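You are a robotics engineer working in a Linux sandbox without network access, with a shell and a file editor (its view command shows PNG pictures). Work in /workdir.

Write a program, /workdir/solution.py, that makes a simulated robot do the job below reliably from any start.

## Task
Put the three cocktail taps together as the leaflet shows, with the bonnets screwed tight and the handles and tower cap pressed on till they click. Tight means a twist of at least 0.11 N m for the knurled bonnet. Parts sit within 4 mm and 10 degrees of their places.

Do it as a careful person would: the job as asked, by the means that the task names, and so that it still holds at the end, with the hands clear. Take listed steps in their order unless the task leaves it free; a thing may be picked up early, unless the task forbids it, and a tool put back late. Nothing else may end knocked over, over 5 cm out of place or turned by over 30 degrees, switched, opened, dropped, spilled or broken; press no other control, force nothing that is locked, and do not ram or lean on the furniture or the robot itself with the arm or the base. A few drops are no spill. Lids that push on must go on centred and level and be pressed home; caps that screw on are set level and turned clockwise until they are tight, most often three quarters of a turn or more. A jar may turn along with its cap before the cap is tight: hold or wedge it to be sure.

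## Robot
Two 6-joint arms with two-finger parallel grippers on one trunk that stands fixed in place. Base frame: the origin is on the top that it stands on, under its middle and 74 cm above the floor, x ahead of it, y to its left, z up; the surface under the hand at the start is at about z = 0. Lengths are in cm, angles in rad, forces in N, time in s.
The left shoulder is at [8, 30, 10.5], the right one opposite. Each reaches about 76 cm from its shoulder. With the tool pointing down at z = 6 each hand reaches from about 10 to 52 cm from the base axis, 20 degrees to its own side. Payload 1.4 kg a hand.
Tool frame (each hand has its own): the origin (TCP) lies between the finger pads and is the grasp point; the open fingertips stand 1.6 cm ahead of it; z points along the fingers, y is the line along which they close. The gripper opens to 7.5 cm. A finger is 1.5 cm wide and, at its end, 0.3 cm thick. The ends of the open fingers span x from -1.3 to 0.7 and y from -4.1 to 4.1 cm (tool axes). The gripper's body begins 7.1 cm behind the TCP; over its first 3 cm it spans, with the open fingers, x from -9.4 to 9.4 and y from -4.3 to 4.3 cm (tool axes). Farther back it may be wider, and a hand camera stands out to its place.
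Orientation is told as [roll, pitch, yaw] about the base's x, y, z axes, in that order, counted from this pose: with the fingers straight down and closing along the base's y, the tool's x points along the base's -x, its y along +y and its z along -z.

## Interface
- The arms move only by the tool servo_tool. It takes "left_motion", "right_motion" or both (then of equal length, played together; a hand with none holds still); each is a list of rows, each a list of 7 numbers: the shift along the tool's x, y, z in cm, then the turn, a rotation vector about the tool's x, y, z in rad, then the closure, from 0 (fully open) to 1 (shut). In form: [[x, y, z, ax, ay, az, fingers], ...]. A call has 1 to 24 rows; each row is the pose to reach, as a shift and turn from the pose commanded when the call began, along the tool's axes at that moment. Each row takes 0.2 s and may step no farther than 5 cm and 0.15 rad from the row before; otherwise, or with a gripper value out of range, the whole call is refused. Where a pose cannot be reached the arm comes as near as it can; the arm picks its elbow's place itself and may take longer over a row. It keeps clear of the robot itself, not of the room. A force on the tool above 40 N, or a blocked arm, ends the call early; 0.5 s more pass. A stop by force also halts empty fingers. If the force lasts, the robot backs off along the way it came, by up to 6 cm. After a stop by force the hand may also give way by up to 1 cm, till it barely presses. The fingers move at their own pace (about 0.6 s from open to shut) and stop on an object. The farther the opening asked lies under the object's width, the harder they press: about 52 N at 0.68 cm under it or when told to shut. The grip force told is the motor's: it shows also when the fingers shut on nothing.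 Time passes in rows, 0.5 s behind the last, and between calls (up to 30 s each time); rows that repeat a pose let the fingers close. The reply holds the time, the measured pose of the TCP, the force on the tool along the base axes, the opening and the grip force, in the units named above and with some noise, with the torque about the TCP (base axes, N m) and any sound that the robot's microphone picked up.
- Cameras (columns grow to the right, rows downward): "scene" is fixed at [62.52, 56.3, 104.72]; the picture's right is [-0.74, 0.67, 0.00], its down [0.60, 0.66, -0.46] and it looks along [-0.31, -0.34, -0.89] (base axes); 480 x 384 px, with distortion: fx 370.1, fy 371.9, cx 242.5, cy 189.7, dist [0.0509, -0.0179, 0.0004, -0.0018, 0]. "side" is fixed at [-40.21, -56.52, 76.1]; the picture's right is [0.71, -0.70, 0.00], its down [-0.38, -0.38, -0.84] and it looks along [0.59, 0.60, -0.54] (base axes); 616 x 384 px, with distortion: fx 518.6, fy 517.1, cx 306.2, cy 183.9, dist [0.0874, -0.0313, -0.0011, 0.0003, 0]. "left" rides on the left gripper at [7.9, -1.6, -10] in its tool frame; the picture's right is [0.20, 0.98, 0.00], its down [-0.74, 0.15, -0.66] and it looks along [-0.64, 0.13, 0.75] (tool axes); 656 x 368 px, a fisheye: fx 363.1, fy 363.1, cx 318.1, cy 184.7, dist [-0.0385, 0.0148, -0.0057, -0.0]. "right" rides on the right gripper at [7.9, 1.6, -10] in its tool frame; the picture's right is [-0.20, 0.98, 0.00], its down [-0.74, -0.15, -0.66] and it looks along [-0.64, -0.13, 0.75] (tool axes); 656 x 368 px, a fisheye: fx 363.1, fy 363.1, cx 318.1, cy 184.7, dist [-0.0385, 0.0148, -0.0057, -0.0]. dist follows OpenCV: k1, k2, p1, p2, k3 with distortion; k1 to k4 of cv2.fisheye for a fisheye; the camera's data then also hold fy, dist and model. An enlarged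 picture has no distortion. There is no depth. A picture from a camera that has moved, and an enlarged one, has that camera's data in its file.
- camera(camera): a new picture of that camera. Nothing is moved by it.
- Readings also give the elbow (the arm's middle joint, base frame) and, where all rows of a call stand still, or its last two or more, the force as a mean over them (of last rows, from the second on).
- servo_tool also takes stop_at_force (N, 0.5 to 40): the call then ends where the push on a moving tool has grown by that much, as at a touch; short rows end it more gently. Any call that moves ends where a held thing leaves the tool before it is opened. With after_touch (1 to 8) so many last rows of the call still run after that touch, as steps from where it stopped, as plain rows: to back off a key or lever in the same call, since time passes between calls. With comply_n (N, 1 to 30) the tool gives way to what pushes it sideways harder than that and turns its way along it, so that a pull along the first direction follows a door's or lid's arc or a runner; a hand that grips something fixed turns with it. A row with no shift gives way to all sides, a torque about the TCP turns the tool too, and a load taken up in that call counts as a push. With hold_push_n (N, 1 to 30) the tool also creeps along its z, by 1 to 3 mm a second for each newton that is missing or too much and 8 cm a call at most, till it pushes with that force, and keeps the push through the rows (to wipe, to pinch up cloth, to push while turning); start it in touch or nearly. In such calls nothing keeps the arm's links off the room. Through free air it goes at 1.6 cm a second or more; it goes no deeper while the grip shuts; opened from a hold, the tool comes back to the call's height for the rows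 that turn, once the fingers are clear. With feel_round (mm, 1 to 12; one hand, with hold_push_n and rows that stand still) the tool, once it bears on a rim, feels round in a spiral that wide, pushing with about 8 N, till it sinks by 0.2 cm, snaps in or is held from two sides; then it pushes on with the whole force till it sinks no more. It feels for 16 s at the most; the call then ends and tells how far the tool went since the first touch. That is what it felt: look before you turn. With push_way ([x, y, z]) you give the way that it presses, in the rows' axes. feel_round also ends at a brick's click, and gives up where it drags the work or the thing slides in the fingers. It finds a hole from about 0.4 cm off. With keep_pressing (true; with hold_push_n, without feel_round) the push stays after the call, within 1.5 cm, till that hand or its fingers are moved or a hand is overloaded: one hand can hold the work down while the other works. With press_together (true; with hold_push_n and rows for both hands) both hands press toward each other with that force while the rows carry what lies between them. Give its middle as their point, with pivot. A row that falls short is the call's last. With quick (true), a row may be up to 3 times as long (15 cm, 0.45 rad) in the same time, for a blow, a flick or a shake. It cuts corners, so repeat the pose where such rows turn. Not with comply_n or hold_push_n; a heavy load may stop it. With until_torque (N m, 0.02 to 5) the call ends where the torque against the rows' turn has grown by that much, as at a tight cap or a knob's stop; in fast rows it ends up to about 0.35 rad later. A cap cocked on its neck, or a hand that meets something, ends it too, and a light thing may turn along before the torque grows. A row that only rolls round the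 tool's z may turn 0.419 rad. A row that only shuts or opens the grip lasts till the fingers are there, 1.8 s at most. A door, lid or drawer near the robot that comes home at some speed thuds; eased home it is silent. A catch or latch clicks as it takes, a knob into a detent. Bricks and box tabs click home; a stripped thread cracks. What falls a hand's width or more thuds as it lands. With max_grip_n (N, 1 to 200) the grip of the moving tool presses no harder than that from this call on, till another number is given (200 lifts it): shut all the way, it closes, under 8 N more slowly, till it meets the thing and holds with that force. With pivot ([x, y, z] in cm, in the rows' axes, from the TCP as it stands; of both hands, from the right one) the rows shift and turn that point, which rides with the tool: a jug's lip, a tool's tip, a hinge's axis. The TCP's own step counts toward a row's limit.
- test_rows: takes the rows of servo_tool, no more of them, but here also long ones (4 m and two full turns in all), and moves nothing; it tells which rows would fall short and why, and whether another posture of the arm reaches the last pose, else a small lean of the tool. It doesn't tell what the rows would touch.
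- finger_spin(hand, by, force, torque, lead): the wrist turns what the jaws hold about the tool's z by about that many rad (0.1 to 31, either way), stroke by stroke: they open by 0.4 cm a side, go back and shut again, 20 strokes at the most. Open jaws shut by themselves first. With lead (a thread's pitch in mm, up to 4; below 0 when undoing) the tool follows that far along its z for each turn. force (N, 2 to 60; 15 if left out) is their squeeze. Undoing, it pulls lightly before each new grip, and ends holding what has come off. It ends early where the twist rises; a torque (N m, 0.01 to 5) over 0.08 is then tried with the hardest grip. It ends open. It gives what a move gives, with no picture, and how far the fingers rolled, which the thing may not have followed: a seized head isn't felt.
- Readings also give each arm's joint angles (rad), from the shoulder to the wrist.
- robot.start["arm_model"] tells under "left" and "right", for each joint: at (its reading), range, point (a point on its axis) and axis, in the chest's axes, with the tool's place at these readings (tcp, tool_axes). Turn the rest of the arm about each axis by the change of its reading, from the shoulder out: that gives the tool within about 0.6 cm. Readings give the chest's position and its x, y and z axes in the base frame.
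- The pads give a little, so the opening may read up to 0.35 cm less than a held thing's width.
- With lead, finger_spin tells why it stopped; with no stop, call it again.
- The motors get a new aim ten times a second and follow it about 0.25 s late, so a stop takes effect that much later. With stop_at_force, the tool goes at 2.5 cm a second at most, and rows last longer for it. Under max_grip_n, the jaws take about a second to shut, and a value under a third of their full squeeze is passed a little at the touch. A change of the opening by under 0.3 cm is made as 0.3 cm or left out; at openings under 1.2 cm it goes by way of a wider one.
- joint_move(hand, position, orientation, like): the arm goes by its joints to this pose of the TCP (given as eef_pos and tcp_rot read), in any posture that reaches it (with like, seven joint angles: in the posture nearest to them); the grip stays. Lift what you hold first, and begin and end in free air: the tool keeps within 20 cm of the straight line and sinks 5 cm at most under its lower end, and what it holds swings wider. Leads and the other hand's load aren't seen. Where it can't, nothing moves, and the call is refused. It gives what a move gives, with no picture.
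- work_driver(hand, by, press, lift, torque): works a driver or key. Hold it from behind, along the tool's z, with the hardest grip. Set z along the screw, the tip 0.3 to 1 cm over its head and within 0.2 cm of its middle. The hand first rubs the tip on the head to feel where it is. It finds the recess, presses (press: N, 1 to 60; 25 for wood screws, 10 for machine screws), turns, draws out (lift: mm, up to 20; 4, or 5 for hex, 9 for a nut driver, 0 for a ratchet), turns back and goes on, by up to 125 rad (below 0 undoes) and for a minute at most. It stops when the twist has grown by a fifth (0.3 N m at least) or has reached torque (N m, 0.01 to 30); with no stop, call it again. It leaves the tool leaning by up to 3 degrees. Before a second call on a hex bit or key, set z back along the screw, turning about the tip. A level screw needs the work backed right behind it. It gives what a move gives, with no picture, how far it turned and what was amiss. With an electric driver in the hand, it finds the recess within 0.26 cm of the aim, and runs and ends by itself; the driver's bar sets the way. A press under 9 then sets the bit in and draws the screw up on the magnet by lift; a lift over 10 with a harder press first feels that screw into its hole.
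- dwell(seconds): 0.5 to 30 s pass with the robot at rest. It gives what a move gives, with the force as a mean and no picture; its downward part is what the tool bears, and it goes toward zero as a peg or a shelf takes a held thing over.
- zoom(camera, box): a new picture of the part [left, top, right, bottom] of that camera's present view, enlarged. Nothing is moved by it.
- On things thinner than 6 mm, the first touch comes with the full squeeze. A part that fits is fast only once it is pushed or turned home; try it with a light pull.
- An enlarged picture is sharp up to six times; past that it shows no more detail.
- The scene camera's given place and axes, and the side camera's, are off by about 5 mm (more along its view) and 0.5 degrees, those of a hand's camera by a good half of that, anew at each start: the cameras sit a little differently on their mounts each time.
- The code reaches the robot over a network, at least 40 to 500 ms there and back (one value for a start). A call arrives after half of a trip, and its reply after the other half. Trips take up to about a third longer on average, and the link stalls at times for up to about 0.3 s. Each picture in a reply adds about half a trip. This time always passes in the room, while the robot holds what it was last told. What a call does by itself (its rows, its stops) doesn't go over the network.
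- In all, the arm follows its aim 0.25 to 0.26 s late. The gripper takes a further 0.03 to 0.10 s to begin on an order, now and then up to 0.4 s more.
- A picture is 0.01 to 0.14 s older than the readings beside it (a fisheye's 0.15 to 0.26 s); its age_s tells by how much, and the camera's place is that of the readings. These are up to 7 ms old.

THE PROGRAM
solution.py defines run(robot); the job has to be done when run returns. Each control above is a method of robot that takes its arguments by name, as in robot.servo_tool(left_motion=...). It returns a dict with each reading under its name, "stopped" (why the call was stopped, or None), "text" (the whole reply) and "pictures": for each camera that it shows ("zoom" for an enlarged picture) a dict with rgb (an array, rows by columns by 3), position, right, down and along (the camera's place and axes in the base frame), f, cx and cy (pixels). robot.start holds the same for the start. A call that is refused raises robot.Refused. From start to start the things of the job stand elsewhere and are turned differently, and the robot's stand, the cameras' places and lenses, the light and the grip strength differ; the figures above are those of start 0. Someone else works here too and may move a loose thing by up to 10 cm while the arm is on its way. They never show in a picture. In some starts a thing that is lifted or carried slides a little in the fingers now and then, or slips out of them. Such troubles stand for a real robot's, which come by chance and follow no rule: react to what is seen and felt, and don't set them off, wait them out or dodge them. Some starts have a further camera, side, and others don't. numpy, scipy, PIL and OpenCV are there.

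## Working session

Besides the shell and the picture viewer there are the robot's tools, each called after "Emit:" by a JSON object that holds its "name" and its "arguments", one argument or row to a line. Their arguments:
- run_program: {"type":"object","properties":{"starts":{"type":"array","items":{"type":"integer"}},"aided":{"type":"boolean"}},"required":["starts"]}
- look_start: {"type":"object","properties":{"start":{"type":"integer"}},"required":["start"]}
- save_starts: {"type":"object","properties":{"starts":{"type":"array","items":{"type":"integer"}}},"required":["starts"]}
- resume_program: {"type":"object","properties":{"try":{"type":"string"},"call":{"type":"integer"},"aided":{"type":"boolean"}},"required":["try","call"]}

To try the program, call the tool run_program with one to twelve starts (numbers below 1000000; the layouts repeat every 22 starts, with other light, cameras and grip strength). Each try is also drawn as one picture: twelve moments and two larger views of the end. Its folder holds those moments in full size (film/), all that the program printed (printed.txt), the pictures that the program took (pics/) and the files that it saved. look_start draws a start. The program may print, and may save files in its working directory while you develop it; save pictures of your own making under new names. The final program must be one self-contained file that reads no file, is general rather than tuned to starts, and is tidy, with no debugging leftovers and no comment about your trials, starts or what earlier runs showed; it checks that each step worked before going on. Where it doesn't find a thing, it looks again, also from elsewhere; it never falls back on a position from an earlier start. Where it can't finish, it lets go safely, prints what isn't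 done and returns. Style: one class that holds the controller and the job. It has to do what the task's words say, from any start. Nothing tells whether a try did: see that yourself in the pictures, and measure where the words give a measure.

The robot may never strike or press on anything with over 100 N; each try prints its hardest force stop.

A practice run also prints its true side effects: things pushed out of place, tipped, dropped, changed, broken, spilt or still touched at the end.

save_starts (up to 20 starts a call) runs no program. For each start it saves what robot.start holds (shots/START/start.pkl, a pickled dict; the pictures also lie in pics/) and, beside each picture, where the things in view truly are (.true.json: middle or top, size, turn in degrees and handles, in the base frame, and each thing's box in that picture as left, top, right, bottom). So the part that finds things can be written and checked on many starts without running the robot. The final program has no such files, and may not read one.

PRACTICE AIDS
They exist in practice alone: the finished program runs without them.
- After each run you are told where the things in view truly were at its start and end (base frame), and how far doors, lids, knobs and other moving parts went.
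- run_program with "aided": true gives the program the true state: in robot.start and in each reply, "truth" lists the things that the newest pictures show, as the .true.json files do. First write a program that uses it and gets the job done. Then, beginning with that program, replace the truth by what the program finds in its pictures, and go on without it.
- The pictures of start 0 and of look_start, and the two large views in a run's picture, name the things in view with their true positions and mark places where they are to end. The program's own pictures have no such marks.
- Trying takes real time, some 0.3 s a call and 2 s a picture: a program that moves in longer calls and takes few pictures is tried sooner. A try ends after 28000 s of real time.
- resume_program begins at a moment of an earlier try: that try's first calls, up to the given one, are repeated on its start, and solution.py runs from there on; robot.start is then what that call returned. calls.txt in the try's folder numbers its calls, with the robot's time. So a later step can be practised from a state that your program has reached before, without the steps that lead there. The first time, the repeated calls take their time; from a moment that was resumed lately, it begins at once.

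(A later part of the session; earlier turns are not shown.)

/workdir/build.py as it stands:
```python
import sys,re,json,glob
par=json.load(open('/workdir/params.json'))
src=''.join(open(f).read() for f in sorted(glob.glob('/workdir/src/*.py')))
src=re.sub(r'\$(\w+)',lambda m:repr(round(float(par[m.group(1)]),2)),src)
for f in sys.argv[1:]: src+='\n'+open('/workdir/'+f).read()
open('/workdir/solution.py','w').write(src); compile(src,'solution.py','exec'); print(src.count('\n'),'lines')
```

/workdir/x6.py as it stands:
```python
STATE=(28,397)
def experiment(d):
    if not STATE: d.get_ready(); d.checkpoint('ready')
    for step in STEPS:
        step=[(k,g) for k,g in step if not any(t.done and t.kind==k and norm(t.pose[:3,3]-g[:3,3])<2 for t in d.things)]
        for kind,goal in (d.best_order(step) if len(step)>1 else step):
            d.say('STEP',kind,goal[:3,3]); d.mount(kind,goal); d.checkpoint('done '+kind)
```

```bash
cd /workdir && cat src/e_look.py src/e_more.py
```

```text
    # ------------------------------------------------------------ looking

    def zoom(self, camera, middle, reach):
        size = np.array(camera.lens["rgb"].shape[1::-1])
        middle = np.clip(np.array([camera.lens["cx"], camera.lens["cy"]]) + middle, 30, size - 30)
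        box = np.r_[np.maximum(middle - reach, 0), np.minimum(middle + reach, size)]
        view = make_view(self.call("zoom", camera=camera.name, box=[float(v) for v in box])["pictures"]["zoom"])
        view.camera = camera
        return view

    def snap(self, arm, point, half):
        """An enlarged picture by the arm's camera that takes in half a width about a point in the world."""
        x, y, z = apply(inv(self.tool(arm) @ arm.eye), point)
        f, r = arm.lens["f"], np.hypot(x, y)
        angle = np.arctan2(r, z)
        angle *= 1 + sum(k * angle ** (2 * i + 2) for i, k in enumerate(arm.lens["dist"]))
        view = self.zoom(arm, f * angle * np.array([x, y]) / r, max(45, f * np.arctan2(half, np.hypot(r, z))))
        view.pose, view.joints = self.tool(arm) @ arm.eye, self.joints(arm)
        return view

    def look(self, camera, point, half, but=()):
        """The same by any camera, with all that may hide something in the picture."""
        if camera.name in SIDE:
            view = self.snap(camera, point, half)
        else:
            x, y, z = apply(inv(camera.pose), point)
            scale = camera.lens["f"] / z
            view = self.zoom(camera, np.array([x, y]) * scale, max(35, half * scale))
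            view.pose = camera.pose
        view.screens = self.solids(but)
        for arm in self.arms:
            F = self.frames(arm, self.joints(arm))
            ends = [F[i][:3, 3] for i in range(5)] + [apply(F[6], (-4.35, 0, -7))]
            view.screens += [rod(a, b, 3.8, 6) for a, b in zip(ends, ends[1:3 if arm is camera else None])]
            view.screens += moved(F[6], fingers(self.reply[arm.name + "_width"]).solids)
        return view

    def pose_of(self, thing):
        return next((self.tool(arm) @ thing.grip for arm in self.arms if arm.held is thing), thing.pose)

    def viewpoints(self, arm, point, near, far, gap=2.5, count=4000, alone=False):
        """Free postures in which the arm's camera has a point before it, and where the camera then is."""
        tilt, yaw, roll, u, v, depth = self.random.uniform((-25, 0, -25, -0.25, -0.35, near),
                                                           (65, 360, 25, 0.25, 0.05, far), (count, 6)).T
        rays = np.c_[u, v, np.ones(count)]
        poses = pointing(tilt, yaw) @ turn(0, roll * DEG)
        in_tool = apply(arm.eye, rays * (depth / norm(rays, axis=1))[:, None])
        poses[:, :3, 3] = point - (poses[:, :3, :3] @ in_tool[..., None])[..., 0]
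        q = self.joints_for(arm, poses)
        ok = self.clearance(arm, q, 7.5, arm.held, alone=alone) > gap
        return q[ok], poses[ok] @ arm.eye

    def parking(self, arm):
        return np.array([0.35 * SIDE[arm.name], -0.55, 1.55, 1.55, 0.0, 0.0])

    def use(self, arm):
        """Takes the other arm out of the way."""
        for other in self.arms:
            if other is not arm and np.abs(self.joints(other) - self.parking(other)).max() > 0.1:
                self.travel(other, self.parking(other))
                other.drift = np.eye(4)

    def find_tower(self):
        """Sets the world frame on the tower, as the room's cameras show it."""
        views, tower = [self.zoom(camera, 0, 999) for camera in self.cameras], SHAPES["tower"]
        poses = [shift(x, y) @ turn(2, a * DEG) for x in (25, 55) for y in (-30, 0, 30) for a in range(0, 360, 12)]
        close = [search(tower, [M @ turn(2, a * DEG) for a in range(-9, 10, 3)], views, square(2.5, 0.5), 0.5)[0]
                 for _, M, _ in search(tower, poses, views, square(15, 1.5), 1.5, 4, 6)]
        M = max(close, key=lambda found: found[0])[1]
        seen = [fit(tower, M, [view], [1, 1, 0.7, 0.01, 0.01, 0.03], (3, 2, 1, 0.8)) for view in views]
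        if max(s.match for s in seen) < 0.5:
            raise Setback("the tower was not found")
        self.stand = inv(levelled(max(seen, key=lambda s: s.match).pose, 0))
        for camera, view, s in zip(self.cameras, views, seen):
            camera.pose = (inv(s.pose) if s.match > 0.5 else self.stand) @ view.pose
        self.things = [thing_at("tower", np.eye(4))]
        self.room = [np.array([[-1.0, 0, 0, -TABLE[1][0]]]), np.array([[0, -1.0, 0, -TABLE[1][1]]])] \
            + moved(self.stand, [cone(4.5, 0, 4.5, 12), cone(3, 0, 3, 120)]
                    + [S for y in (30, -30) for S in moved(shift(6, y), [cone(5.5, 0, 5.5, 6), cone(5.5, 6, 6.8, 9), cone(6.8, 9, 6.8, 15)])])

    def gauge_camera(self, arm):
        """Finds how the camera sits on its mount, from its own fingers."""
        for _ in range(3):
            view = self.snap(arm, apply(self.tool(arm), (0, 0, -0.8)), 7)
            view.pose = arm.eye
            seen = fit(fingers(self.reply[arm.name + "_width"]), np.eye(4), [view], [0.3] * 3 + [0.005] * 3,
                       (16, 10, 6, 3, 1.5, 0.8), arm.eye)
            if seen.match > 0.7:
                arm.eye = inv(seen.pose) @ arm.eye
                return
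            self.swing(arm, [self.joints(arm), self.joints(arm) - [0, 0, 0, 0.15, 0, 0]])
        raise Setback("the %s hand's camera does not show its fingers" % arm.name)

    def sight_tower(self, arm):
        """Takes a picture of the whole tower and learns the arm's flaws from it."""
        tower, pivot = SHAPES["tower"], shift(-7, 0, 10)
        view = self.look(arm, pivot[:3, 3], 22, self.things[:1])
        ray = pivot[:3, 3] - view.pose[:3, 3]
        ray /= norm(ray)
        across = np.cross(ray, Z) / norm(np.cross(ray, Z))
        offsets = square(6, 0.6) @ [across, np.cross(ray, across), ray]
        starts = []
        for roll, depth in product((-6, -3, 0, 3, 6), (-1.5, 0, 1.5)):
            M = pivot @ twist(np.r_[depth * ray, roll * DEG * ray]) @ inv(pivot)
            table = scores(tower, M, [view], offsets, 0.6)
            starts.append((table.max(), shift(*offsets[table.argmax()]) @ M))
        starts.sort(key=lambda s: -s[0])
        seen = max((fit(tower, M, [view], [2] * 3 + [0.1] * 3, (8, 5, 3, 2, 1.2, 0.8), pivot) for _, M in starts[:4]),
                   key=lambda s: s.match)
        if seen.match > 0.72:
            seen.pose = seen.pose @ pivot
            self.learn(arm, view, seen, pivot, [0.05] * 3 + [0.002] * 3)
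        return seen.match > 0.72

    def gauge_arm(self, arm):
        """Looks at the tower from postures that differ much, to learn where the hand truly is."""
        self.use(arm)
        q, eyes = self.viewpoints(arm, (-7, 0, 11), 24, 42, gap=4.5)
        q = q[eyes[:, 2, 3] > 22]
        far = 200 - norm((q - self.joints(arm)) * LEVERS, axis=1)
        for n in range(min(8, len(q))):
            goal = q[far.argmax()]
            self.travel(arm, goal)
            self.sight_tower(arm)
            if len(arm.sights) >= 4:
                return
            far = np.minimum(far if n else np.inf, norm((q - goal) * [1, 1, 1, 1, 1, 0.5], axis=1))
        if len(arm.sights) < 2:
            raise Setback("the %s hand's camera does not find the tower" % arm.name)

    # ------------------------------------------------------------ finding the loose things

    def solids(self, but=()):
        return [S for thing in self.things if not thing.lost and not any(thing is b for b in but)
                for S in moved(self.pose_of(thing), SHAPES[thing.kind].solids)]

    def occupied(self, points, things):
        """Which points lie within the outline of a thing or of the robot's stand, seen from above."""
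        taken = distance(points * [1, 1, 0] + 0.3 * Z, self.room) < 0
        for thing in things:
            if not thing.lost:
                hull = apply(inv(levelled(thing.pose, 0)) @ thing.pose, HULLS[thing.kind])[:, :2]
                local = apply(inv(levelled(thing.pose, 0)), points)[:, :2]
                taken |= ((local > hull.min(0) - 0.5) & (local < hull.max(0) + 0.5)).all(1)
        return taken

    def surer(self, kind):
        """The things that are no easier to mistake than those of a kind."""
        return [thing for thing in self.things if RANK.get(thing.kind, 0) <= RANK[kind]]

    def inspect(self, camera, thing, reach, aim=None, known=False):
        """Looks closely at a standing thing. Gives its pose, if it shows within reach of where it should be."""
        lo, hi = BOUNDS[thing.kind]
        middle = shift(*(lo + hi) / 2)
        view = self.look(camera, (thing.pose @ middle)[:3, 3] if aim is None else aim,
                         norm(hi - lo) / 2 + reach, [thing])
        yaws = (0,) if TURNS.get(thing.kind, 1) > 2 else (0, -4, 4)
        seen = track(SHAPES[thing.kind], [thing.pose @ turn(2, a * DEG) for a in yaws], view, reach,
                     [1, 1, 0.3, 0.01, 0.01, 0.1 if len(yaws) > 1 else 1e-4], middle, level=True)
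        match, paint, share = PROOF[thing.kind]
        seen.sure = seen.match > match - 0.05 and seen.share > 0.2 if known \
            else seen.match > match and seen.paint >= paint and seen.share > share
        seen.view = view
        return seen

    def scan(self, view, kind, count):
        """The likeliest poses in a view of things of a kind that stand on the table."""
        size = np.ptp(BOUNDS[kind], axis=0)[:2].max()
        step = np.clip(size / 16, 0.3, 1.5)
        half = step * round(min(20, 0.2 * view.pose[2, 3] / step))
        spots = SPOTS.reshape(-1, 3)
        free = shows(view, spots + Z) & ~self.occupied(spots, self.surer(kind))
        if not free.any():
            return []
        mask = np.pad(free.reshape(SPOTS.shape[:2]), 1)
        yaws = range(-32, 33, 8) if kind == "leaflet" else range(0, 360 // TURNS.get(kind, 1) - 9, 8)
        poses = [shift(*tile) @ turn(2, a * DEG) for a in yaws
                 for tile in np.unique(np.round(spots[free] / (2 * half)), axis=0) * 2 * half]

        def allowed(places):
            return mask[tuple(np.clip((places[:, :2] - TABLE[0]) / 2 + 1.5, 0, SPOTS.shape[:2] + np.ones(2)).astype(int).T)]

        found = search(SHAPES[kind], poses, [unscreened(view)], square(half, step), step, count, max(2, size / 4), allowed)
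        return [M for score, M, _ in found if score > LIKELY[kind]]

    def outlooks(self, cameras, near, radius, count):
        """Views of the table about a point, each of where earlier ones showed least."""
        spots = SPOTS[::2, ::2].reshape(-1, 3) + Z
        spots = spots[~self.occupied(spots, self.things)]
        need = np.exp(-np.square(norm(spots[:, :2] - near[:2], axis=1) / radius))
        around = np.exp(-np.square(cdist(spots, spots) / 12))
        for n in range(count):
            middle = spots[(around @ need).argmax()]
            for camera in cameras(middle):
                view = self.look(camera, middle, min(radius, 22))
                need[shows(view, spots)] *= 0.3
                yield view
            need[norm(spots - middle, axis=1) < 9] *= 0.5

    def overhead(self, point):
        """Brings the camera of a free hand high over a point. Gives its arm, if one gets there."""
        options = []
        for arm in self.arms:
            if arm.held is None:
                q, eyes = self.viewpoints(arm, point, 26, 45, alone=True)
                options += [(eye[2] / norm(eye - point) - norm((p - self.joints(arm)) * LEVERS) / 400, arm, p)
                            for p, eye in zip(q, eyes[:, :3, 3]) if not hidden(point[None], eye, self.solids())[0]]
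        if not options:
            return []
        _, arm, q = max(options, key=lambda option: option[0])
        self.go_and_look(arm, q)
        return [arm]

    def go_and_look(self, arm, q):
        self.use(arm)
        arm.drift = np.eye(4)
        self.travel(arm, q)
        self.open_to(arm, 7.5)

    def missing(self, kinds):
        return [thing for thing in self.things if thing.lost and thing.kind in kinds]

    def search_views(self, views, kinds=LIKELY):
        """Goes through views till no thing of these kinds is missing."""
        while self.missing(kinds) and (view := next(views, None)):
            for kind in kinds:
                wanted = self.missing([kind])
                for M in self.scan(view, kind, len(wanted) + 2) if wanted else ():
                    if wanted and not self.occupied(M[None, :3, 3], self.surer(kind))[0]:
                        seen = self.inspect(view.camera, thing_at(kind, M), 5 if TURNS.get(kind, 1) < 3 else 1)
                        if seen.sure:
                            self.note(wanted.pop(), seen)

    def note(self, thing, seen):
        thing.pose, thing.lost = levelled(seen.pose, 0), False
        for other in self.things:
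            if RANK.get(other.kind, 0) > RANK[thing.kind] and not other.lost and not other.done:
                other.lost = self.occupied(other.pose[None, :3, 3], [thing])[0]
        if thing.kind == "stocked rack":
            thing.kind = "rack"
            holders = [shift(0, y, 1.4) for y in RACK_ROW]
            colours = max(permutations(BADGES), key=lambda order: sum(
                painted(SHAPES[colour], seen.pose @ at, seen.view)[0] for colour, at in zip(order, holders)))
            for colour, at in zip(colours, holders):
                self.things += [thing_at(kind, thing.pose @ at @ shift(x, 0, z))
                                for kind, x, z in ((colour, 0, 0), ("handle", 5.2, 0), ("lever", -5.2, -0.9))]

    def survey(self):
        """Finds all things, and meanwhile learns where the hands truly are."""
        self.things += [thing_at(kind, None) for kind in (*LIKELY, "bush", "bush", "bonnet", "bonnet")]
        middle = np.array([-10.0, 0, 0])
        self.search_views((self.look(camera, middle, 99) for camera in self.cameras), list(LIKELY)[:4])
        self.search_views(self.outlooks(lambda point: self.cameras, middle, 40, 5))
        self.unseen = [block((-99, -99, 0), (99, 99, 10)), block((9, -99, 0), (99, 99, 28))][:1 + len(self.missing(["leaflet"]))]
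        for arm in self.arms:
            self.gauge_camera(arm)
            self.gauge_arm(arm)
        self.search_views(self.outlooks(self.overhead, middle, 40, 24))
        self.unseen = self.unseen[1:] if self.missing(["leaflet"]) else []

    def find_again(self, thing):
        """Looks for a thing that is not where it was: near there first, then all over the table."""
        near = thing.pose[:3, 3]
        for cameras, radius, count in ((lambda point: self.cameras, 14, 1), (self.overhead, 14, 4),
                                       (lambda point: self.cameras, 40, 5), (self.overhead, 40, 14)):
            self.search_views(self.outlooks(cameras, near, radius, count), [thing.kind])
```

```bash
cd /workdir && cat src/f_work.py
```

```text
    # ------------------------------------------------------------ planning

    def freedom(self, arm, poses, width, but, lifts):
        """Rates tool poses by the room about the arm, there and with the hand raised and drawn back."""
        q = self.joints_for(arm, np.array([shift(z=up) @ poses @ shift(z=-back) for up, back in lifts]))
        rating = np.full(len(poses), -9.0)
        ok = ((q > LIMITS[0] + 0.03) & (q < LIMITS[1] - 0.03)).all((0, 2))
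        if ok.any():
            gap = self.clearance(arm, q[:, ok].reshape(-1, 6), width, but=but, finesse=12, alone=True)
            strain = np.square(2 * (q[0, ok] - LIMITS.mean(0)) / (LIMITS[1] - LIMITS[0])) @ [0.2, 0.2, 0.2, 0, 0.5, 0.4]
            gap = gap.reshape(len(lifts), -1).min(0)
            rating[ok] = np.where(gap > 0.3, 1 + np.minimum(gap, 2.5) - 0.5 * strain, gap - 0.3)
        return rating

    def best_pose(self, arm, thing, at, hold):
        """Of the tool poses that hold a thing at a pose in the same way, the best: (rating, pose)."""
        turns = TURNS.get(thing.kind, 1)
        poses = at @ turn(2, np.arange(turns) * 2 * np.pi / turns) @ hold.pose
        rating = self.freedom(arm, poses, hold.opening, [thing], [(0, 0), (PARTS[thing.kind].lift, 0), (2, 3)])
        return rating.max(), poses[rating.argmax()]

    @staticmethod
    def beside(thing, hold, place):
        """A hold shifted by as much as the thing is set down beside a place on the tower."""
        part = PARTS[thing.kind]
        if not part.aside or place[2, 3] < 0.3:
            return hold
        return Record(**{**vars(hold), "pose": shift(*(part.aside * hold.out + part.depth * Z)) @ hold.pose})

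    def ratings(self, thing, at, setting=False):
        return np.array([[self.best_pose(arm, thing, at, self.beside(thing, hold, at) if setting else hold)[0]
                          for hold in PARTS[thing.kind].holds] for arm in self.arms])

    def stations(self, thing):
        """Free places where a thing can be set down to be taken anew."""
        others = [other for other in self.things if other is not thing]
        if thing.kind in BADGES:
            return [place for _, place in STEPS[3]
                    if all(other.lost or norm(other.pose[:3, 3] - place[:3, 3]) > 2 for other in self.things)]
        if thing.kind not in LIKELY:
            return []
        spots = apply(self.stand, [(x, y, 0) for x in (22, 32, 42) for y in range(-48, 49, 12)]) * [1, 1, 0]
        places = [shift(*spot) @ turn(2, a * DEG) for spot in spots for a in ((0,) if TURNS[thing.kind] > 2 else (0, 90))]
        margin = np.vstack([HULLS[thing.kind] + 3 * way for way in (X, -X, Y, -Y, 0 * X)])
        return [place for place in places if (place[:2, 3] > TABLE[0] + 4).all()
                and not self.occupied(apply(place, margin), others).any()]

    def plan(self, thing, goal):
        """The arm, the hold and the place for a thing's next move: its goal, or else a station on the way."""
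        holds = PARTS[thing.kind].holds

        def worth(take, put):
            least = np.minimum(take, put)
            return np.where(least > 0, least + 0.1 * np.maximum(take, put) - [hold.cost for hold in holds], -99)

        take, put = self.ratings(thing, thing.pose), self.ratings(thing, goal, True)
        options = [(worth(take, put).max(), worth(take, put), goal)]
        if options[0][0] < 1.5 and min(take.max(), put.max()) > 0:
            for place in self.stations(thing):
                there = self.ratings(thing, place)
                options.append((min(worth(take, there).max(), worth(there, put).max()) - 1.2, worth(take, there), place))
        value, table, place = max(options, key=lambda option: option[0])
        i, j = np.unravel_index(table.argmax(), table.shape)
        return Record(value=value, thing=thing, arm=self.arms[i], hold=holds[j], place=place)

    # ------------------------------------------------------------ taking things

    def on_tower(self, thing):
        return not thing.lost and distance(thing.pose[None, :3, 3] * [1, 1, 0], [block((-20, -14, 0), (4, 14, 1))]) < 0.1

    def reach_for(self, arm, thing, pose, opening):
        """Brings the open hand near a pose at a thing and looks at it. Gives the pose as it then should be."""
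        hold = inv(thing.pose) @ pose
        self.use(arm)
        self.open_to(arm, opening)
        arm.drift = np.eye(4)
        self.travel(arm, self.joints_for(arm, shift(z=2) @ pose @ shift(z=-3)))
        if self.on_tower(thing):
            self.sight_place(arm, pose[:3, 3])
            found = PARTS[thing.kind].aside or self.sight_on_tower(arm, thing)
        else:
            seen = self.inspect(arm, thing, 1.5, pose[:3, 3] if PARTS[thing.kind].aside else None, True)
            found, thing.pose = seen.sure, seen.pose if seen.sure else thing.pose
        if not found:
            thing.lost = True
            raise Setback("the %s is not where it was" % thing.kind)
        return thing.pose @ hold

    def fetch(self, arm, thing, hold):
        part = PARTS[thing.kind]
        pose = self.best_pose(arm, thing, thing.pose, hold)[1]
        thing.pose = pose @ inv(hold.pose)
        pose = self.reach_for(arm, thing, pose, hold.opening)
        self.approach(arm, pose, (1.8, 0.6, 0), 0.08)
        thing.grip, thing.hold = inv(self.tool(arm)) @ thing.pose, hold
        self.grasp(arm, hold.width, part.squeeze)
        arm.held = thing
        stop = self.slide(arm, shift(z=part.lift) @ self.tool(arm), step=0.6)
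        if stop:
            raise Setback("the %s did not come up: %s" % (thing.kind, stop))

    def approach(self, arm, pose, heights, tolerance):
        """Comes down on a pose in stages, each of which takes out what the joints' friction left over."""
        for height in heights:
            self.slide(arm, shift(z=height) @ pose, step=0.6)
        pose = shift(z=heights[-1]) @ pose
        for _ in range(3):
            off = (self.tool(arm) - pose)[:3, 3]
            if norm(off * [1, 1, 0.4]) < tolerance or norm(off) > 0.5:
                return
            self.slide(arm, shift(z=np.clip(off[2], -0.1, 0.1)) @ pose)

    def grasp(self, arm, width, squeeze):
        arm.squeeze = 0.0
        self.play(arm, [arm.read] * 3, max_grip_n=squeeze)
        if not self.holds_width(arm, width):
            raise Setback("the fingers closed on %.1f cm, not on %.1f cm" % (self.reply[arm.name + "_width"], width))

    def holds_width(self, arm, width):
        return -0.45 < self.reply[arm.name + "_width"] - width < 0.25

    # ------------------------------------------------------------ placing things

    def measure_grip(self, arm):
        """Finds from a picture how a small thing lies in the hand, where it may have slid down."""
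        thing = arm.held
        lo, hi = BOUNDS[thing.kind]
        for _ in range(2):
            pose = self.pose_of(thing)
            view = self.look(arm, apply(pose, (lo + hi) / 2), norm(hi - lo) / 2 + 0.3, [thing])
            seen = track(SHAPES[thing.kind], [shift(z=-sunk) @ pose for sunk in np.arange(0, hi[2] / 3, 0.5)], view, 0.4,
                         [0.2, 0.1, 0.2, 0.03, 0.04, 0.02], inv(thing.grip) @ shift(z=1))
            if seen.match < 0.4:
                raise Setback("the %s does not show in the hand" % thing.kind)
            thing.grip = inv(self.tool(arm)) @ seen.pose
            if norm((seen.pose - pose)[:3, 3]) < 0.4:
                return

    def cross_view(self, arm):
        """The hand's camera tells badly how far from it the held thing is. A camera of the room tells that better."""
        thing = arm.held
        lo, hi = BOUNDS[thing.kind]
        pose = self.pose_of(thing)
        ray = aimed(pose[:3, 3], (self.tool(arm) @ arm.eye)[:3, 3])
        way = ray[:3, 2]
        for camera in self.cameras:
            if abs(aimed(pose[:3, 3], camera.pose[:3, 3])[:3, 2] @ way) < 0.8:
                seen = track(SHAPES[thing.kind], [shift(*k * way) @ pose for k in (0, -0.25, 0.25)],
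                             self.look(camera, apply(pose, (lo + hi) / 2), norm(hi - lo) / 2, [thing]), 0.1,
                             [0.03, 0.03, 0.4] + [0.001] * 3, inv(pose) @ ray)
                off = (inv(ray) @ seen.pose)[:3, 3]
                if seen.match > 0.55 and seen.share > 0.3 and norm(off[:2]) < 0.15 and abs(off[2]) < 0.6:
                    thing.grip = inv(self.tool(arm)) @ shift(*off[2] * way) @ pose
                    return

    def sight_place(self, arm, point, but=None):
        """Takes out the arm's error near a point of the tower, from how its camera shows the tower there."""
        marks = self.things[:1] + [thing for thing in self.things if self.on_tower(thing) and thing is not but
                                   and thing is not arm.held and (thing.done if point[2] > 10 else thing.kind in FLAT)]
        view = self.look(arm, point, 10 if point[2] > 10 else 20, marks)
        seen = track(joined(*[(thing.pose, SHAPES[thing.kind]) for thing in marks]), [np.eye(4)], view, 0.8,
                     [0.3] * 3 + [0.012] * 3, shift(*point))
        if seen.match > 0.55:
            arm.drift = inv(seen.pose) @ arm.drift
        elif point[2] > 10:
            raise Setback("the tower does not show as it should")

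    def sight_on_tower(self, arm, thing):
        """Finds just how a small thing sits on the tower. Gives whether it is about where it should be."""
        lo, hi = BOUNDS[thing.kind]
        middle = shift(*(lo + hi) / 2)
        view = self.look(arm, (thing.pose @ middle)[:3, 3], norm(hi - lo) / 2 + 1, [thing])
        seen = track(SHAPES[thing.kind], [shift(z=z) @ thing.pose for z in (0, -0.5, 0.5, 1)], view, 0.15,
                     [0.08, 0.08, 0.5, 0.03, 0.03, 0.01], middle, level=True)
        if seen.match < PROOF[thing.kind][0] - 0.1:
            return False
        thing.pose = seen.pose
        return True

    def face(self, thing):
        """Brings the camera of a free hand to where it shows most of a thing. Gives its arm."""
        points = apply(thing.pose, HULLS[thing.kind])
        points, solids, options = points[::1 + len(points) // 40], self.solids([thing]), []
        for arm in self.arms:
            own = moved(inv(arm.eye), fingers(7.5).solids)
            for q, eye in zip(*self.viewpoints(arm, points.mean(0), 20, 32, alone=True)):
                view = Record(pose=eye, f=363, middle=np.array([340, 170]), size=(680, 340), screens=solids + moved(eye, own))
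                steep = min((eye[2, 3] - points[:, 2].mean()) / norm(eye[:3, 3] - points.mean(0)), 0.8)
                options.append((shows(view, points).mean() + 0.7 * steep + self.random.uniform(0, 0.05)
                                - norm((q - self.joints(arm)) * LEVERS) / 500, arm, q))
        _, arm, q = max(options, key=lambda option: option[0])
        self.go_and_look(arm, q)
        return arm

    def sight_long(self, thing, goal):
        """Finds how the tray or the grate lies: in its place, on the rim of that, or with one side on the rim."""
        arm, half, rim = self.face(thing), BOUNDS[thing.kind][1] - 0.5, PARTS[thing.kind].depth
        flat = levelled(thing.pose, goal[2, 3])
        poses = [flat] + [shift(z=rim) @ flat @ turn(2, a * DEG) for a in range(-12, 13, 3)]
        for out, a in product((X, -X, Y, -Y), (-3, 0, 3)):
            span = 2 * abs(out @ half) - max((flat[:3, 3] - goal[:3, 3]) @ flat[:3, :3] @ out, 0)
            poses.append(flat @ turn(2, a * DEG) @ twist(np.r_[-out * half, np.cross(out, Z) * rim / span])
                         @ shift(*out * half))
        self.sight_place(arm, goal[:3, 3], thing)
        seen = track(SHAPES[thing.kind], poses, self.look(arm, flat[:3, 3] + Z, 16, [thing]), 1.5,
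                     [0.5, 0.5, 0.2, 0.015, 0.03, 0.04], shift(z=1.5), level=True)
        if seen.match < 0.6:
            raise Setback("the %s does not show where it was put" % thing.kind)
        thing.pose = seen.pose

    def put(self, arm, place):
        """Carries the held thing to a place, sets it there and lets go."""
        thing = arm.held
        part = PARTS[thing.kind]
        hold = Record(**{**vars(thing.hold), "pose": inv(thing.grip)})
        rating, pose = self.best_pose(arm, thing, place, self.beside(thing, hold, place))
        if rating < -0.2:
            raise Setback("the %s lies in the hand so that it cannot be put down" % thing.kind)
        place = pose @ thing.grip
        self.use(arm)
        self.travel(arm, self.joints_for(arm, shift(z=part.lift) @ pose))
        if place[2, 3] > 10:
            self.insert(arm, place)
        else:
            if not part.aside:
                self.measure_grip(arm)
            elif place[2, 3] > 0.3:
                self.sight_place(arm, pose[:3, 3])
            pose = place @ inv(thing.grip)
            self.approach(arm, pose, (1.5, 0.5, 0.25), 0.08)
            self.slide(arm, shift(z=-0.25) @ pose, step=0.25, stop_at_force=8)
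        self.release(arm, place)

    def insert(self, arm, place):
        """Lowers the held thing into or onto its place. If it stays on a rim, it is tried a little nearer and farther."""
        thing = arm.held
        depth = PARTS[thing.kind].depth
        for farther in (0, 0.15, -0.15, 0.3, -0.3):
            self.measure_grip(arm)
            self.slide(arm, shift(z=depth + 0.8) @ place @ inv(thing.grip), step=0.4)
            self.sight_place(arm, place[:3, 3] + Z * depth)
            self.cross_view(arm)
            pose = place @ inv(thing.grip)
            pose = shift(*farther * pose[:2, 2] / norm(pose[:2, 2])) @ pose
            self.approach(arm, pose, (depth + 0.5, depth + 0.25), 0.06)
            self.lower(arm, pose)
            self.measure_grip(arm)
            off = (self.pose_of(thing) - place)[:3, 3]
            if norm(off[:2]) < 0.6 and off[2] < 0.55:
                return
            self.slide(arm, shift(*(self.tool(arm) - pose)[:2, 3], depth + 0.8) @ pose, step=0.4)
        raise Setback("the %s does not go in" % thing.kind)

    def lower(self, arm, pose):
        """Lowers the held thing till it bears. Where that is too early, it feels round for the hole."""
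        self.slide(arm, shift(z=-0.3) @ pose, step=0.25, stop_at_force=10)
        height = self.tool(arm)[2, 3] - pose[2, 3]
        if height > 0.45:
            k = np.linspace(0, 1, 23)
            spiral = 0.4 * np.minimum(k / 0.6, (1 - k) / 0.3).clip(0, 1) * np.exp(6j * np.pi * k)
            self.follow(arm, np.array([shift(p.real, p.imag, height - 0.5) @ pose for p in spiral]))
            self.slide(arm, shift(z=-0.3) @ pose, step=0.25, stop_at_force=10)

    def press_home(self, thing):
        """Presses on a thing's top with the shut fingers, harder and harder, till it clicks.
        The soft joints are aimed beyond their places by just so much that the push is straight down."""
        prod = self.prod(thing, Z * (BOUNDS[thing.kind][1, 2] - 0.5), -Z, 0, 75 if thing.kind == "handle" else 20)
        arm = prod.arm
        pose = self.reach_for(arm, thing, prod.begin, 0)
        self.approach(arm, pose, (0, -0.4), 0.1)
        aim = slack = self.joints(arm)
        give = (chain(aim)[6][2, 3] - chain(aim + 0.01 * np.eye(6))[6][:, 2, 3]) / STIFFNESS
        for force in range(0, 32, 4):
            height = self.tool(arm)[2, 3] - pose[2, 3]
            if self.clicked() or height < -1.3 - 0.1 * force:
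                break
            last, aim = aim, aim + 4 * give + self.joints_for(arm, shift(z=height) @ pose) - self.joints(arm)
            if self.shift_aim(arm, last, aim):
                slack = aim
                break
        self.shift_aim(arm, aim, slack)
        self.withdraw(arm)
        if not self.clicked():
            raise Setback("the %s did not click" % thing.kind)

    def shift_aim(self, arm, old, new):
        """Moves the posture that the arm aims for, wherever it stands itself."""
        return self.play(arm, [*arm.read @ inv(chain(old)[6]) @ chain(spaced([old, new], 0.8))[6]])

    def clicked(self):
        return any("snap" in sound or "click" in sound for sound in self.sounds)

    def release(self, arm, pose):
        thing, arm.held = arm.held, None
        thing.pose = pose
        self.open_to(arm, thing.hold.opening)
        self.withdraw(arm)

    def withdraw(self, arm):
        self.slide(arm, shift(z=2) @ self.tool(arm) @ shift(z=-3))

    # ------------------------------------------------------------ pushing the tray and the grate home

    def push_home(self, thing, goal):
        """Prods the tray or the grate till it sinks into its place. Where it lies beside that, it is lined up first."""
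        part = PARTS[thing.kind]
        half = BOUNDS[thing.kind][1] - 0.5
        for _ in range(10):
            self.sight_long(thing, goal)
            goal = max((goal, goal @ turn(2, np.pi)), key=lambda M: M[:3, 0] @ thing.pose[:3, 0])
            error = untwist(inv(levelled(thing.pose, 0)) @ levelled(goal, 0))[[0, 1, 5]] * [1, 1, GYRATION]
            height, slopes = thing.pose[2, 3] - goal[2, 3], thing.pose[2, :2] * half[:2]
            if height + np.abs(slopes).sum() < 0.4 and norm(error[:2]) < 0.28:
                return
            lateral = error * (np.abs(error) < max(np.abs(error[:2]).max(), 1.5))
            if height - np.abs(slopes).sum() > 0.3 and norm(lateral) > 0.12:
                error = lateral
            error[:2] -= 0.3 * np.clip(2 * slopes / part.depth, -1, 1)
            self.nudge(thing, error)
        raise Setback("the %s does not settle in its place" % thing.kind)

    def nudge(self, thing, error):
        """Pushes a flat thing at that of its faces which takes out most of an error (x, y, turn * GYRATION)."""
        faces = PARTS[thing.kind].faces
        effects = np.array([np.r_[way[:2], np.cross(spot, way)[2] / GYRATION] for spot, way in faces])
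        gains = effects @ error / norm(effects, axis=1)
        best = Record(value=-99)
        for i in np.argsort(-gains):
            worth = 12 * gains[i] / gains.max()
            if gains[i] > 0.4 * gains.max() and worth + 3 > best.value:
                prod = self.prod(thing, *faces[i], effects[i] @ error)
                prod.value, prod.effect = prod.value + worth, effects[i] * gains[i] / norm(effects[i])
                best = max(best, prod, key=lambda prod: prod.value)
        if best.value < 0:
            raise Setback("no finger gets at the %s to push it" % thing.kind)
        arm = best.arm
        self.approach(arm, self.reach_for(arm, thing, best.begin, 0), (2.0, 0), 0.15)
        for _ in range(2):
            if self.slide(arm, best.end, step=0.3, stop_at_force=8):
                break
        self.slide(arm, shift(*-0.3 * best.way) @ self.tool(arm))
        self.withdraw(arm)
        thing.pose = thing.pose @ shift(*best.effect[:2]) @ turn(2, best.effect[2] / GYRATION)

    def prod(self, thing, spot, way, far, best=15):
        """The best arm and tool poses, with about the best tilt, for the shut fingers to push a spot on a thing so far."""
        spot, way = apply(thing.pose, spot), levelled(thing.pose, 0)[:3, :3] @ way
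        tilt, yaw, roll = np.mgrid[-20:90:10, 0:360:15, -30:31:15].reshape(3, -1)
        begin = pointing(tilt, yaw) @ turn(0, roll * DEG)
        skin = FINGERTIPS @ np.swapaxes(begin[:, :3, :3], 1, 2)
        lowest = skin[..., 2].min(1)
        ahead = np.where(skin[..., 2] < lowest[:, None] + 1.05, skin @ way, -9)
        first = ahead > ahead.max(1, keepdims=True) - 0.03
        touch = (skin * first[..., None]).sum(1) / first.sum(1)[:, None]
        begin[:, :3, 3] = spot - 0.6 * way - np.c_[touch[:, :2], lowest]
        end = shift(*(0.6 + far) * way) @ begin
        free = np.array([np.minimum(self.freedom(arm, begin, 0, [], [(0, 0), (2.5, 0), (2, 3)]),
                                    self.freedom(arm, end, 0, [thing], [(0, 0), (2, 3)])) for arm in self.arms])
        value = np.where(free > 0, free - (touch[:, 2] - lowest) - (np.abs(tilt - best) + np.abs(roll)) / 60, -99)
        i, j = np.unravel_index(value.argmax(), value.shape)
        return Record(value=value.max(), arm=self.arms[i], begin=begin[j], end=end[j], way=way)

    # ------------------------------------------------------------ screwing

    def choose_stroke(self, thing):
        """The arm, the hold and the tool poses, a step apart, of a long clockwise stroke on a thing."""
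        options = []
        for arm, hold in product(self.arms, PARTS[thing.kind].holds):
            poses = shift(*thing.pose[:3, 3]) @ turn(2, -np.arange(-24, 48) * STROKE_STEP) @ hold.pose
            free = self.freedom(arm, poses, hold.opening, [thing], [(0, 0), (-THREAD, 0), (2, 3)]) > 1.6
            ends = np.flatnonzero(np.diff(np.r_[False, free, False])).reshape(-1, 2)
            options += [(min(b - a, 21) - 4 * hold.cost + (b - a) / 10, arm, hold, poses[a:b])
                        for a, b in ends if b - a > 4]
        if not options:
            raise Setback("no arm can turn the %s" % thing.kind)
        _, arm, hold, poses = max(options, key=lambda option: option[0])
        spare = max(len(poses) - 21, 0) // 2
        return arm, hold, poses[spare:spare + 21]

    def follow(self, arm, poses, **options):
        """Moves the tool through poses in the world, once the fingers are where they should be."""
        return self.play(arm, [arm.read, *chain(self.joints_for(arm, poses))[6]], **options)

    def stroke(self, arm, poses, axis):
        """Turns the gripped bonnet through these tool poses. Gives how many it got through, and whether it is tight."""
        stop = self.follow(arm, poses[[*range(1, len(poses)), -1]], hold_push_n=3, until_torque=0.15,
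                           push_way=[*map(float, -self.tool(arm)[2, :3])])
        steps = norm(untwist(inv(poses) @ self.tool(arm))[:, 3:], axis=1).argmin()
        if not stop or steps > len(poses) - 3:
            return steps, False
        self.follow(arm, axis @ turn(2, -np.array([3, 6, 9, 12, 12]) * DEG) @ inv(axis) @ self.tool(arm))
        return steps, True

    def screw(self, thing, goal):
        """Turns a bonnet down till two strokes running find it tight. The light grip slips before the thread can strip."""
        arm, hold, poses = self.choose_stroke(thing)
        self.reach_for(arm, thing, poses[0], hold.opening)
        self.approach(arm, poses[0], (1.5, 0), 0.1)
        turned = firm = 0
        while firm < 2 and turned < 5 * 360 * DEG:
            self.grasp(arm, hold.width, 25)
            steps, tight = self.stroke(arm, poses, shift(*goal[:3, 3]))
            firm = tight * (1 + firm * (steps < 3))
            turned += STROKE_STEP * max(steps, 2)
            poses = shift(z=-THREAD * steps * STROKE_STEP / (3.3 * 360 * DEG)) @ poses
            arm.width, arm.squeeze = hold.opening, None
            self.follow(arm, poses[[*range(steps - 1, -1, -1), 0, 0]])
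            self.approach(arm, poses[0], (0,), 0.15)
        self.withdraw(arm)
        thing.pose = shift(z=-THREAD) @ goal
        self.sight_place(arm, goal[:3, 3])
        if firm < 2 or not self.sight_on_tower(arm, thing) or thing.pose[2, 3] > goal[2, 3] - THREAD / 2:
            raise Setback("the bonnet did not go down tight")
```

```bash
cd /workdir && cat src/g_job.py devrun.py lg.sh ed.py; nproc; free -g
```

```text
    # ------------------------------------------------------------ the job

    def next_move(self, kind, goal):
        """The best move of any loose thing of a kind toward a goal."""
        moves = [self.plan(thing, goal) for thing in self.things if thing.kind == kind and not thing.done and not thing.lost]
        return max(moves, key=lambda move: move.value, default=Record(value=-99))

    def best_order(self, step):
        """The order of a step's parts in which they are least in each other's way."""
        options = []
        for order in permutations(step):
            before, values = [dict(vars(thing)) for thing in self.things], []
            for kind, goal in order:
                move = self.next_move(kind, goal)
                values.append(move.value)
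                if move.value > -9:
                    move.thing.pose, move.thing.done = goal, True
            for thing, state in zip(self.things, before):
                vars(thing).update(state)
            options.append((min(values) + 0.2 * sum(values), order))
            if min(values) > 2:
                break
        return max(options, key=lambda option: option[0])[1]

    def mount(self, kind, goal):
        """Brings a thing of a kind to its goal and makes it fast there."""
        if kind == "grate":
            goal = levelled(next(thing.pose for thing in self.things if thing.kind == "tray"), goal[2, 3])
        for _ in range(4):
            move = self.next_move(kind, goal)
            if move.value < -9:
                raise Setback("no arm can carry the %s to its place" % kind)
            self.fetch(move.arm, move.thing, move.hold)
            self.sounds = []
            self.put(move.arm, move.place)
            if move.place is goal:
                break
        thing, part = move.thing, PARTS[kind]
        if part.aside:
            self.push_home(thing, goal)
        else:
            self.sight_place(move.arm, goal[:3, 3] + Z * part.depth)
            if not self.sight_on_tower(move.arm, thing):
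                raise Setback("the %s does not show in its place" % kind)
            thing.pose = goal
        if kind == "bonnet":
            self.screw(thing, goal)
        if part.click and not self.clicked():
            self.press_home(thing)
        if not part.aside:
            thing.pose = shift(z=-THREAD * (kind == "bonnet")) @ goal
        thing.done = True

    def get_ready(self):
        for arm in self.arms:
            q, goal = self.joints(arm), self.parking(arm)
            self.swing(arm, [q, np.r_[q[0], goal[1:]], goal])
        self.find_tower()
        self.survey()

import pickle,time,traceback
np.set_printoptions(suppress=True,precision=2,linewidth=200)
class Proxy:
    def __init__(s,r): s.r=r; s.start=r.start; s.Refused=r.Refused; s.log=[]; s.n=0
    def __getattr__(s,name):
        def f(**kw):
            r=getattr(s.r,name)(**kw); s.n+=1
            s.log.append((s.n,name,kw,{k:v for k,v in r.items() if k!='pictures'})); return r
        return f
_fit=fit; FITS=[]
def fit(s,M,views,*a,**k):
    r=_fit(s,M,views,*a,**k)
    FITS.append(dict(n=getattr(views[0],'n',None),s=s,M0=M,M=r.pose,match=r.match,count=r.count,C=views[0].pose.copy(),screens=views[0].screens,who=sys._getframe(1).f_code.co_name)); return r
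_track=track
def track(s,poses,view,*a,**k):
    n=len(FITS); r=_track(s,poses,view,*a,**k); del FITS[n:]; who=sys._getframe(1).f_code.co_name
    FITS.append(dict(n=getattr(view,'n',None),s=s,M0=poses[0],M=r.pose,match=r.match,count=r.count,C=view.pose.copy(),screens=view.screens,who=who))
    M0=poses[0]@a[2]; M=r.pose@a[2]
    if DEV and who!='inspect': DEV[0].say(who,'match',r.match,r.count,'moved mm',((M[:3,3]-M0[:3,3])*10).round(1),'deg',(untwist(M@inv(M0))[3:]/DEG).round(1))
    return r
import sys
DEV=[]; STATE=None
class Dev(TapAssembly):
    def __init__(s,robot):
        s.px=Proxy(robot); s.out=open('log.txt','w'); s.snaps=[]; s.t0=time.time()
        if STATE:
            import glob
            f=glob.glob('/workdir/runs/%03d_*/state_%d.pkl'%STATE)[0]
            vars(s).update(pickle.load(open(f,'rb'))); s.robot=s.px; s.px.n=STATE[1]; s.call('dwell',seconds=.5)
        else: super().__init__(s.px)
    def truth(s,name):
        T=[t for t in next(e[3]['truth'] for e in s.px.log[::-1] if e[3].get('truth')) if name in t['name']]
        return [(s.stand@shift(*t['centre'][:2],t['foot_top_z'][0])@turn(2,(t['yaw']+90)*DEG),t) for t in T]
    def call(s,name,**kw):
        r=super().call(name,**kw)
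        if name!='zoom':
            r['text']=r['text'].replace('the force on the tool changed by as much as was asked','FORCE').replace("; the commanded pose now lies on the row's line, as far along as the tool got",'')
            x=[l for l in r['text'].split('\n') if not l.startswith(('left_','right_','chest','t:')) and 'joints allow' not in l]
            if x: s.say('   >',{k:v for k,v in kw.items() if 'motion' not in k and k!='push_way'},x)
        return r
    def off(s,arm,pose,tag=''):
        T=s.tool(arm); s.say(tag,'off mm',((T[:3,3]-pose[:3,3])*10).round(1),'deg',(untwist(T@inv(pose))[3:]/DEG).round(1),'F',s.reply[arm.name+'_wrist_force'],'T',s.reply[arm.name+'_ft_torque'],'w',s.reply[arm.name+'_width'],s.reply[arm.name+'_gripper_force'])
    def approach(s,arm,pose,heights,tolerance):
        super().approach(arm,pose,heights,tolerance)
        if len(heights)>1: s.off(arm,shift(z=heights[-1])@pose,'approach')
    def say(s,*a):
        print(f"[{s.px.n} {s.reply['t']:.0f}s]",*[np.round(x,2) if isinstance(x,(float,np.floating)) else x for x in a],file=s.out); s.out.flush()
    def snap(s,arm,point,half):
        v=super().snap(arm,point,half); v.n=s.px.n
        s.snaps.append(dict(n=v.n,hand=arm.name,joints=v.joints,eye=arm.eye,flaws=arm.flaws,stand=s.stand,held=arm.held and (arm.held.kind,arm.held.grip))); return v
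    def zoom(s,*a):
        v=super().zoom(*a); v.n=s.px.n; return v
    def inspect(s,camera,thing,*a):
        r=super().inspect(camera,thing,*a); s.say('INSPECT',thing.kind,camera.name,'sure' if r.sure else 'no','match',r.match,'paint',r.paint,'share',r.share,'n',r.count,'at',r.pose[:3,3],heading(r.pose)/DEG); return r
    def tr(s,thing):
        T=next((e[3]['truth'] for e in s.px.log[::-1] if e[3].get('truth')),[]); p=apply(inv(s.stand)@s.pose_of(thing),BOUNDS[thing.kind].mean(0))
        T=[t for t in T if NAMES[next(k for k in NAMES if k in t['name'])]==thing.kind]
        if T: t=min(T,key=lambda t:norm(t['centre']-p)); return 'true',t['centre'],t['foot_top_z'],t['yaw'],t['tilt']
        return ('?',)
    def fetch(s,arm,thing,hold):
        s.say('fetch',thing.kind,arm.name,'tilt',np.arccos(-hold.pose[2,2])/DEG,'w',hold.width,hold.out); super().fetch(arm,thing,hold); s.off(arm,s.tool(arm),'lifted')
    def release(s,arm,pose):
        t=arm.held; s.off(arm,pose@inv(t.grip),'release'); s.say('   ',*s.tr(t)); super().release(arm,pose)
    def press_home(s,thing):
        s.pressing=thing
        try: super().press_home(thing)
        finally: s.pressing=None; s.say('pressed',*s.tr(thing))
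    def slide(s,arm,goal,*a,**k):
        r=super().slide(arm,goal,*a,**k)
        if k.get('stop_at_force') and arm.held: s.off(arm,goal,'  low'); s.say('       ',*s.tr(arm.held))
        return r
    def shift_aim(s,arm,old,new):
        r=super().shift_aim(arm,old,new); s.say('   push',s.tool(arm)[:3,3],s.tool(arm)[:3,2],s.reply[arm.name+'_wrist_force'],*s.tr(s.pressing)); return r
    def cross_view(s,arm):
        a=s.pose_of(arm.held); super().cross_view(arm); b=s.pose_of(arm.held); c=BOUNDS[arm.held.kind].mean(0)
        s.say('CROSS',arm.held.kind,arm.name,'hand',apply(a,c),'both',apply(b,c),'z',s.tool(arm)[:2,2],*s.tr(arm.held))
    def stroke(s,arm,poses,axis):
        r=super().stroke(arm,poses,axis); s.say('   stroke',len(poses),r,s.reply[arm.name+'_ft_torque'],*s.tr(Record(kind='bonnet',pose=shift(*s.tool(arm)[:3,3])))); return r
    def reach_for(s,arm,thing,pose,opening):
        if opening==0: s.say('  prod',arm.name,apply(pose,1.5*Z),'z',pose[:3,2])
        return super().reach_for(arm,thing,pose,opening)
    def route(s,arm,a,b):
        t=time.time(); p=super().route(arm,a,b); L=norm(np.diff(p,axis=0)*LEVERS,axis=1).sum(); D=norm((b-a)*LEVERS)
        if L>D+25: s.say('detour',arm.name,round(D),round(L),len(p),round(time.time()-t,1))
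        return p
    def nudge(s,thing,goal):
        a=thing.pose.copy(); s.say('nudge',goal); super().nudge(thing,goal); s.say('nudged',(thing.pose-a)[:3,3],heading(inv(a)@thing.pose)/DEG)
    def sight_long(s,thing,goal):
        super().sight_long(thing,goal); s.say('SEEN',thing.kind,thing.pose[:3,3],'up',thing.pose[:2,2]/DEG,'yaw',heading(thing.pose)/DEG,*s.tr(thing))
    def sight_on_tower(s,arm,thing):
        r=super().sight_on_tower(arm,thing); s.say('SEEN',thing.kind,r,thing.pose[:3,3],(untwist(thing.pose)[3:]/DEG).round(1),'tilt',np.arccos(thing.pose[2,2])/DEG,*s.tr(thing)); return r
    def scan(s,view,kind,count):
        r=super().scan(view,kind,count); s.say('scan',view.n,view.camera.name,kind,len(r)); return r
    def learn(s,arm,view,seen,truly,doubt):
        super().learn(arm,view,seen,truly,doubt); s.say('learn',arm.name,seen.match,untwist(inv(truly)@seen.pose)*np.r_[1,1,1,[1/DEG]*3])
    def dump(s):
        arms=[{k:v for k,v in vars(a).items() if k!='lens'} for a in s.arms]
        pickle.dump(dict(log=s.px.log,fits=FITS,snaps=s.snaps,arms=arms,stand=s.stand,things=s.things),open('log.pkl','wb'))
    def checkpoint(s,tag):
        st={k:v for k,v in vars(s).items() if k not in('robot','px','out','snaps','t0','reply')}
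        pickle.dump(st,open(f'state_{s.px.n}.pkl','wb')); s.say('checkpoint',tag,round(time.time()-s.t0))
def run(robot):
    d=Dev(robot); DEV.append(d)
    try: experiment(d)
    except Exception: d.say(traceback.format_exc()); print(traceback.format_exc()[-600:])
    d.dump(); print('calls',d.px.n,'real',round(time.time()-d.t0))
NAMES={'drip tray':'tray','drip grate':'grate','negroni':'red','spritz':'orange','mojito':'green','lever':'lever','bush':'bush','bonnet':'bonnet','handle':'handle','cap':'cap'}
def tower_truth(d,zmin=15):
    T=next(e[3]['truth'] for e in d.px.log[::-1] if e[3].get('truth'))
    d.say('TRUTH',[(t['name'].split()[-1],t['centre'],t['foot_top_z'],t['yaw'],t['tilt']) for t in T if t['centre'][2]>zmin])
def pick_of(d,kind,i=0): return [t for t in d.things if t.kind==kind and t.pose[2,3]<10][i]
def carry(d,thing,goal):
    arm,hold=d.choose_grip(thing,goal); d.say(thing.kind,arm.name,np.arccos(-hold[2,2])/DEG)
    d.fetch(arm,thing,hold); d.off(arm,d.tool(arm),'lifted'); d.checkpoint('held')
    pose=d.hover(arm,goal); d.checkpoint('over'); return arm,pose
#!/bin/bash
# lg.sh RUNDIRPATTERN [from-call] [to-call]
for d in runs/$1*; do echo "=== $d"; grep -v "INSPECT.*\(scene\|side\)\|scan \|learn " $d/log.txt | awk -v a=${2:-0} -v b=${3:-99999} '{ if (match($0,/^\[[0-9]+ /)) n=substr($0,2,RLENGTH-2)+0; if (n>=a && n<=b) print }' | sed 's/  */ /g; s/\[ /[/g' | cut -c1-${W:-200}; done
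def sub(f,*pairs):
    f='/workdir/'+f; s=open(f).read()
    for a,b in pairs:
        assert s.count(a)==1,(a,s.count(a)); s=s.replace(a,b)
    open(f,'w').write(s)
def swap(f,start,end,new):
    f='/workdir/'+f; s=open(f).read(); assert s.count(start)==1,(start,s.count(start)); i=s.index(start); j=s.index(end,i+len(start)) if end else len(s)
    open(f,'w').write(s[:i]+new+s[j:])
2
               total        used        free      shared  buff/cache   available
Mem:               3           0           3           0           0           3
Swap:              0           0           0
```

```bash
cd /workdir && sed -i '1{/^STATE/d}' x6.py && python3 build.py devrun.py x6.py
```

```text
1761 lines
```

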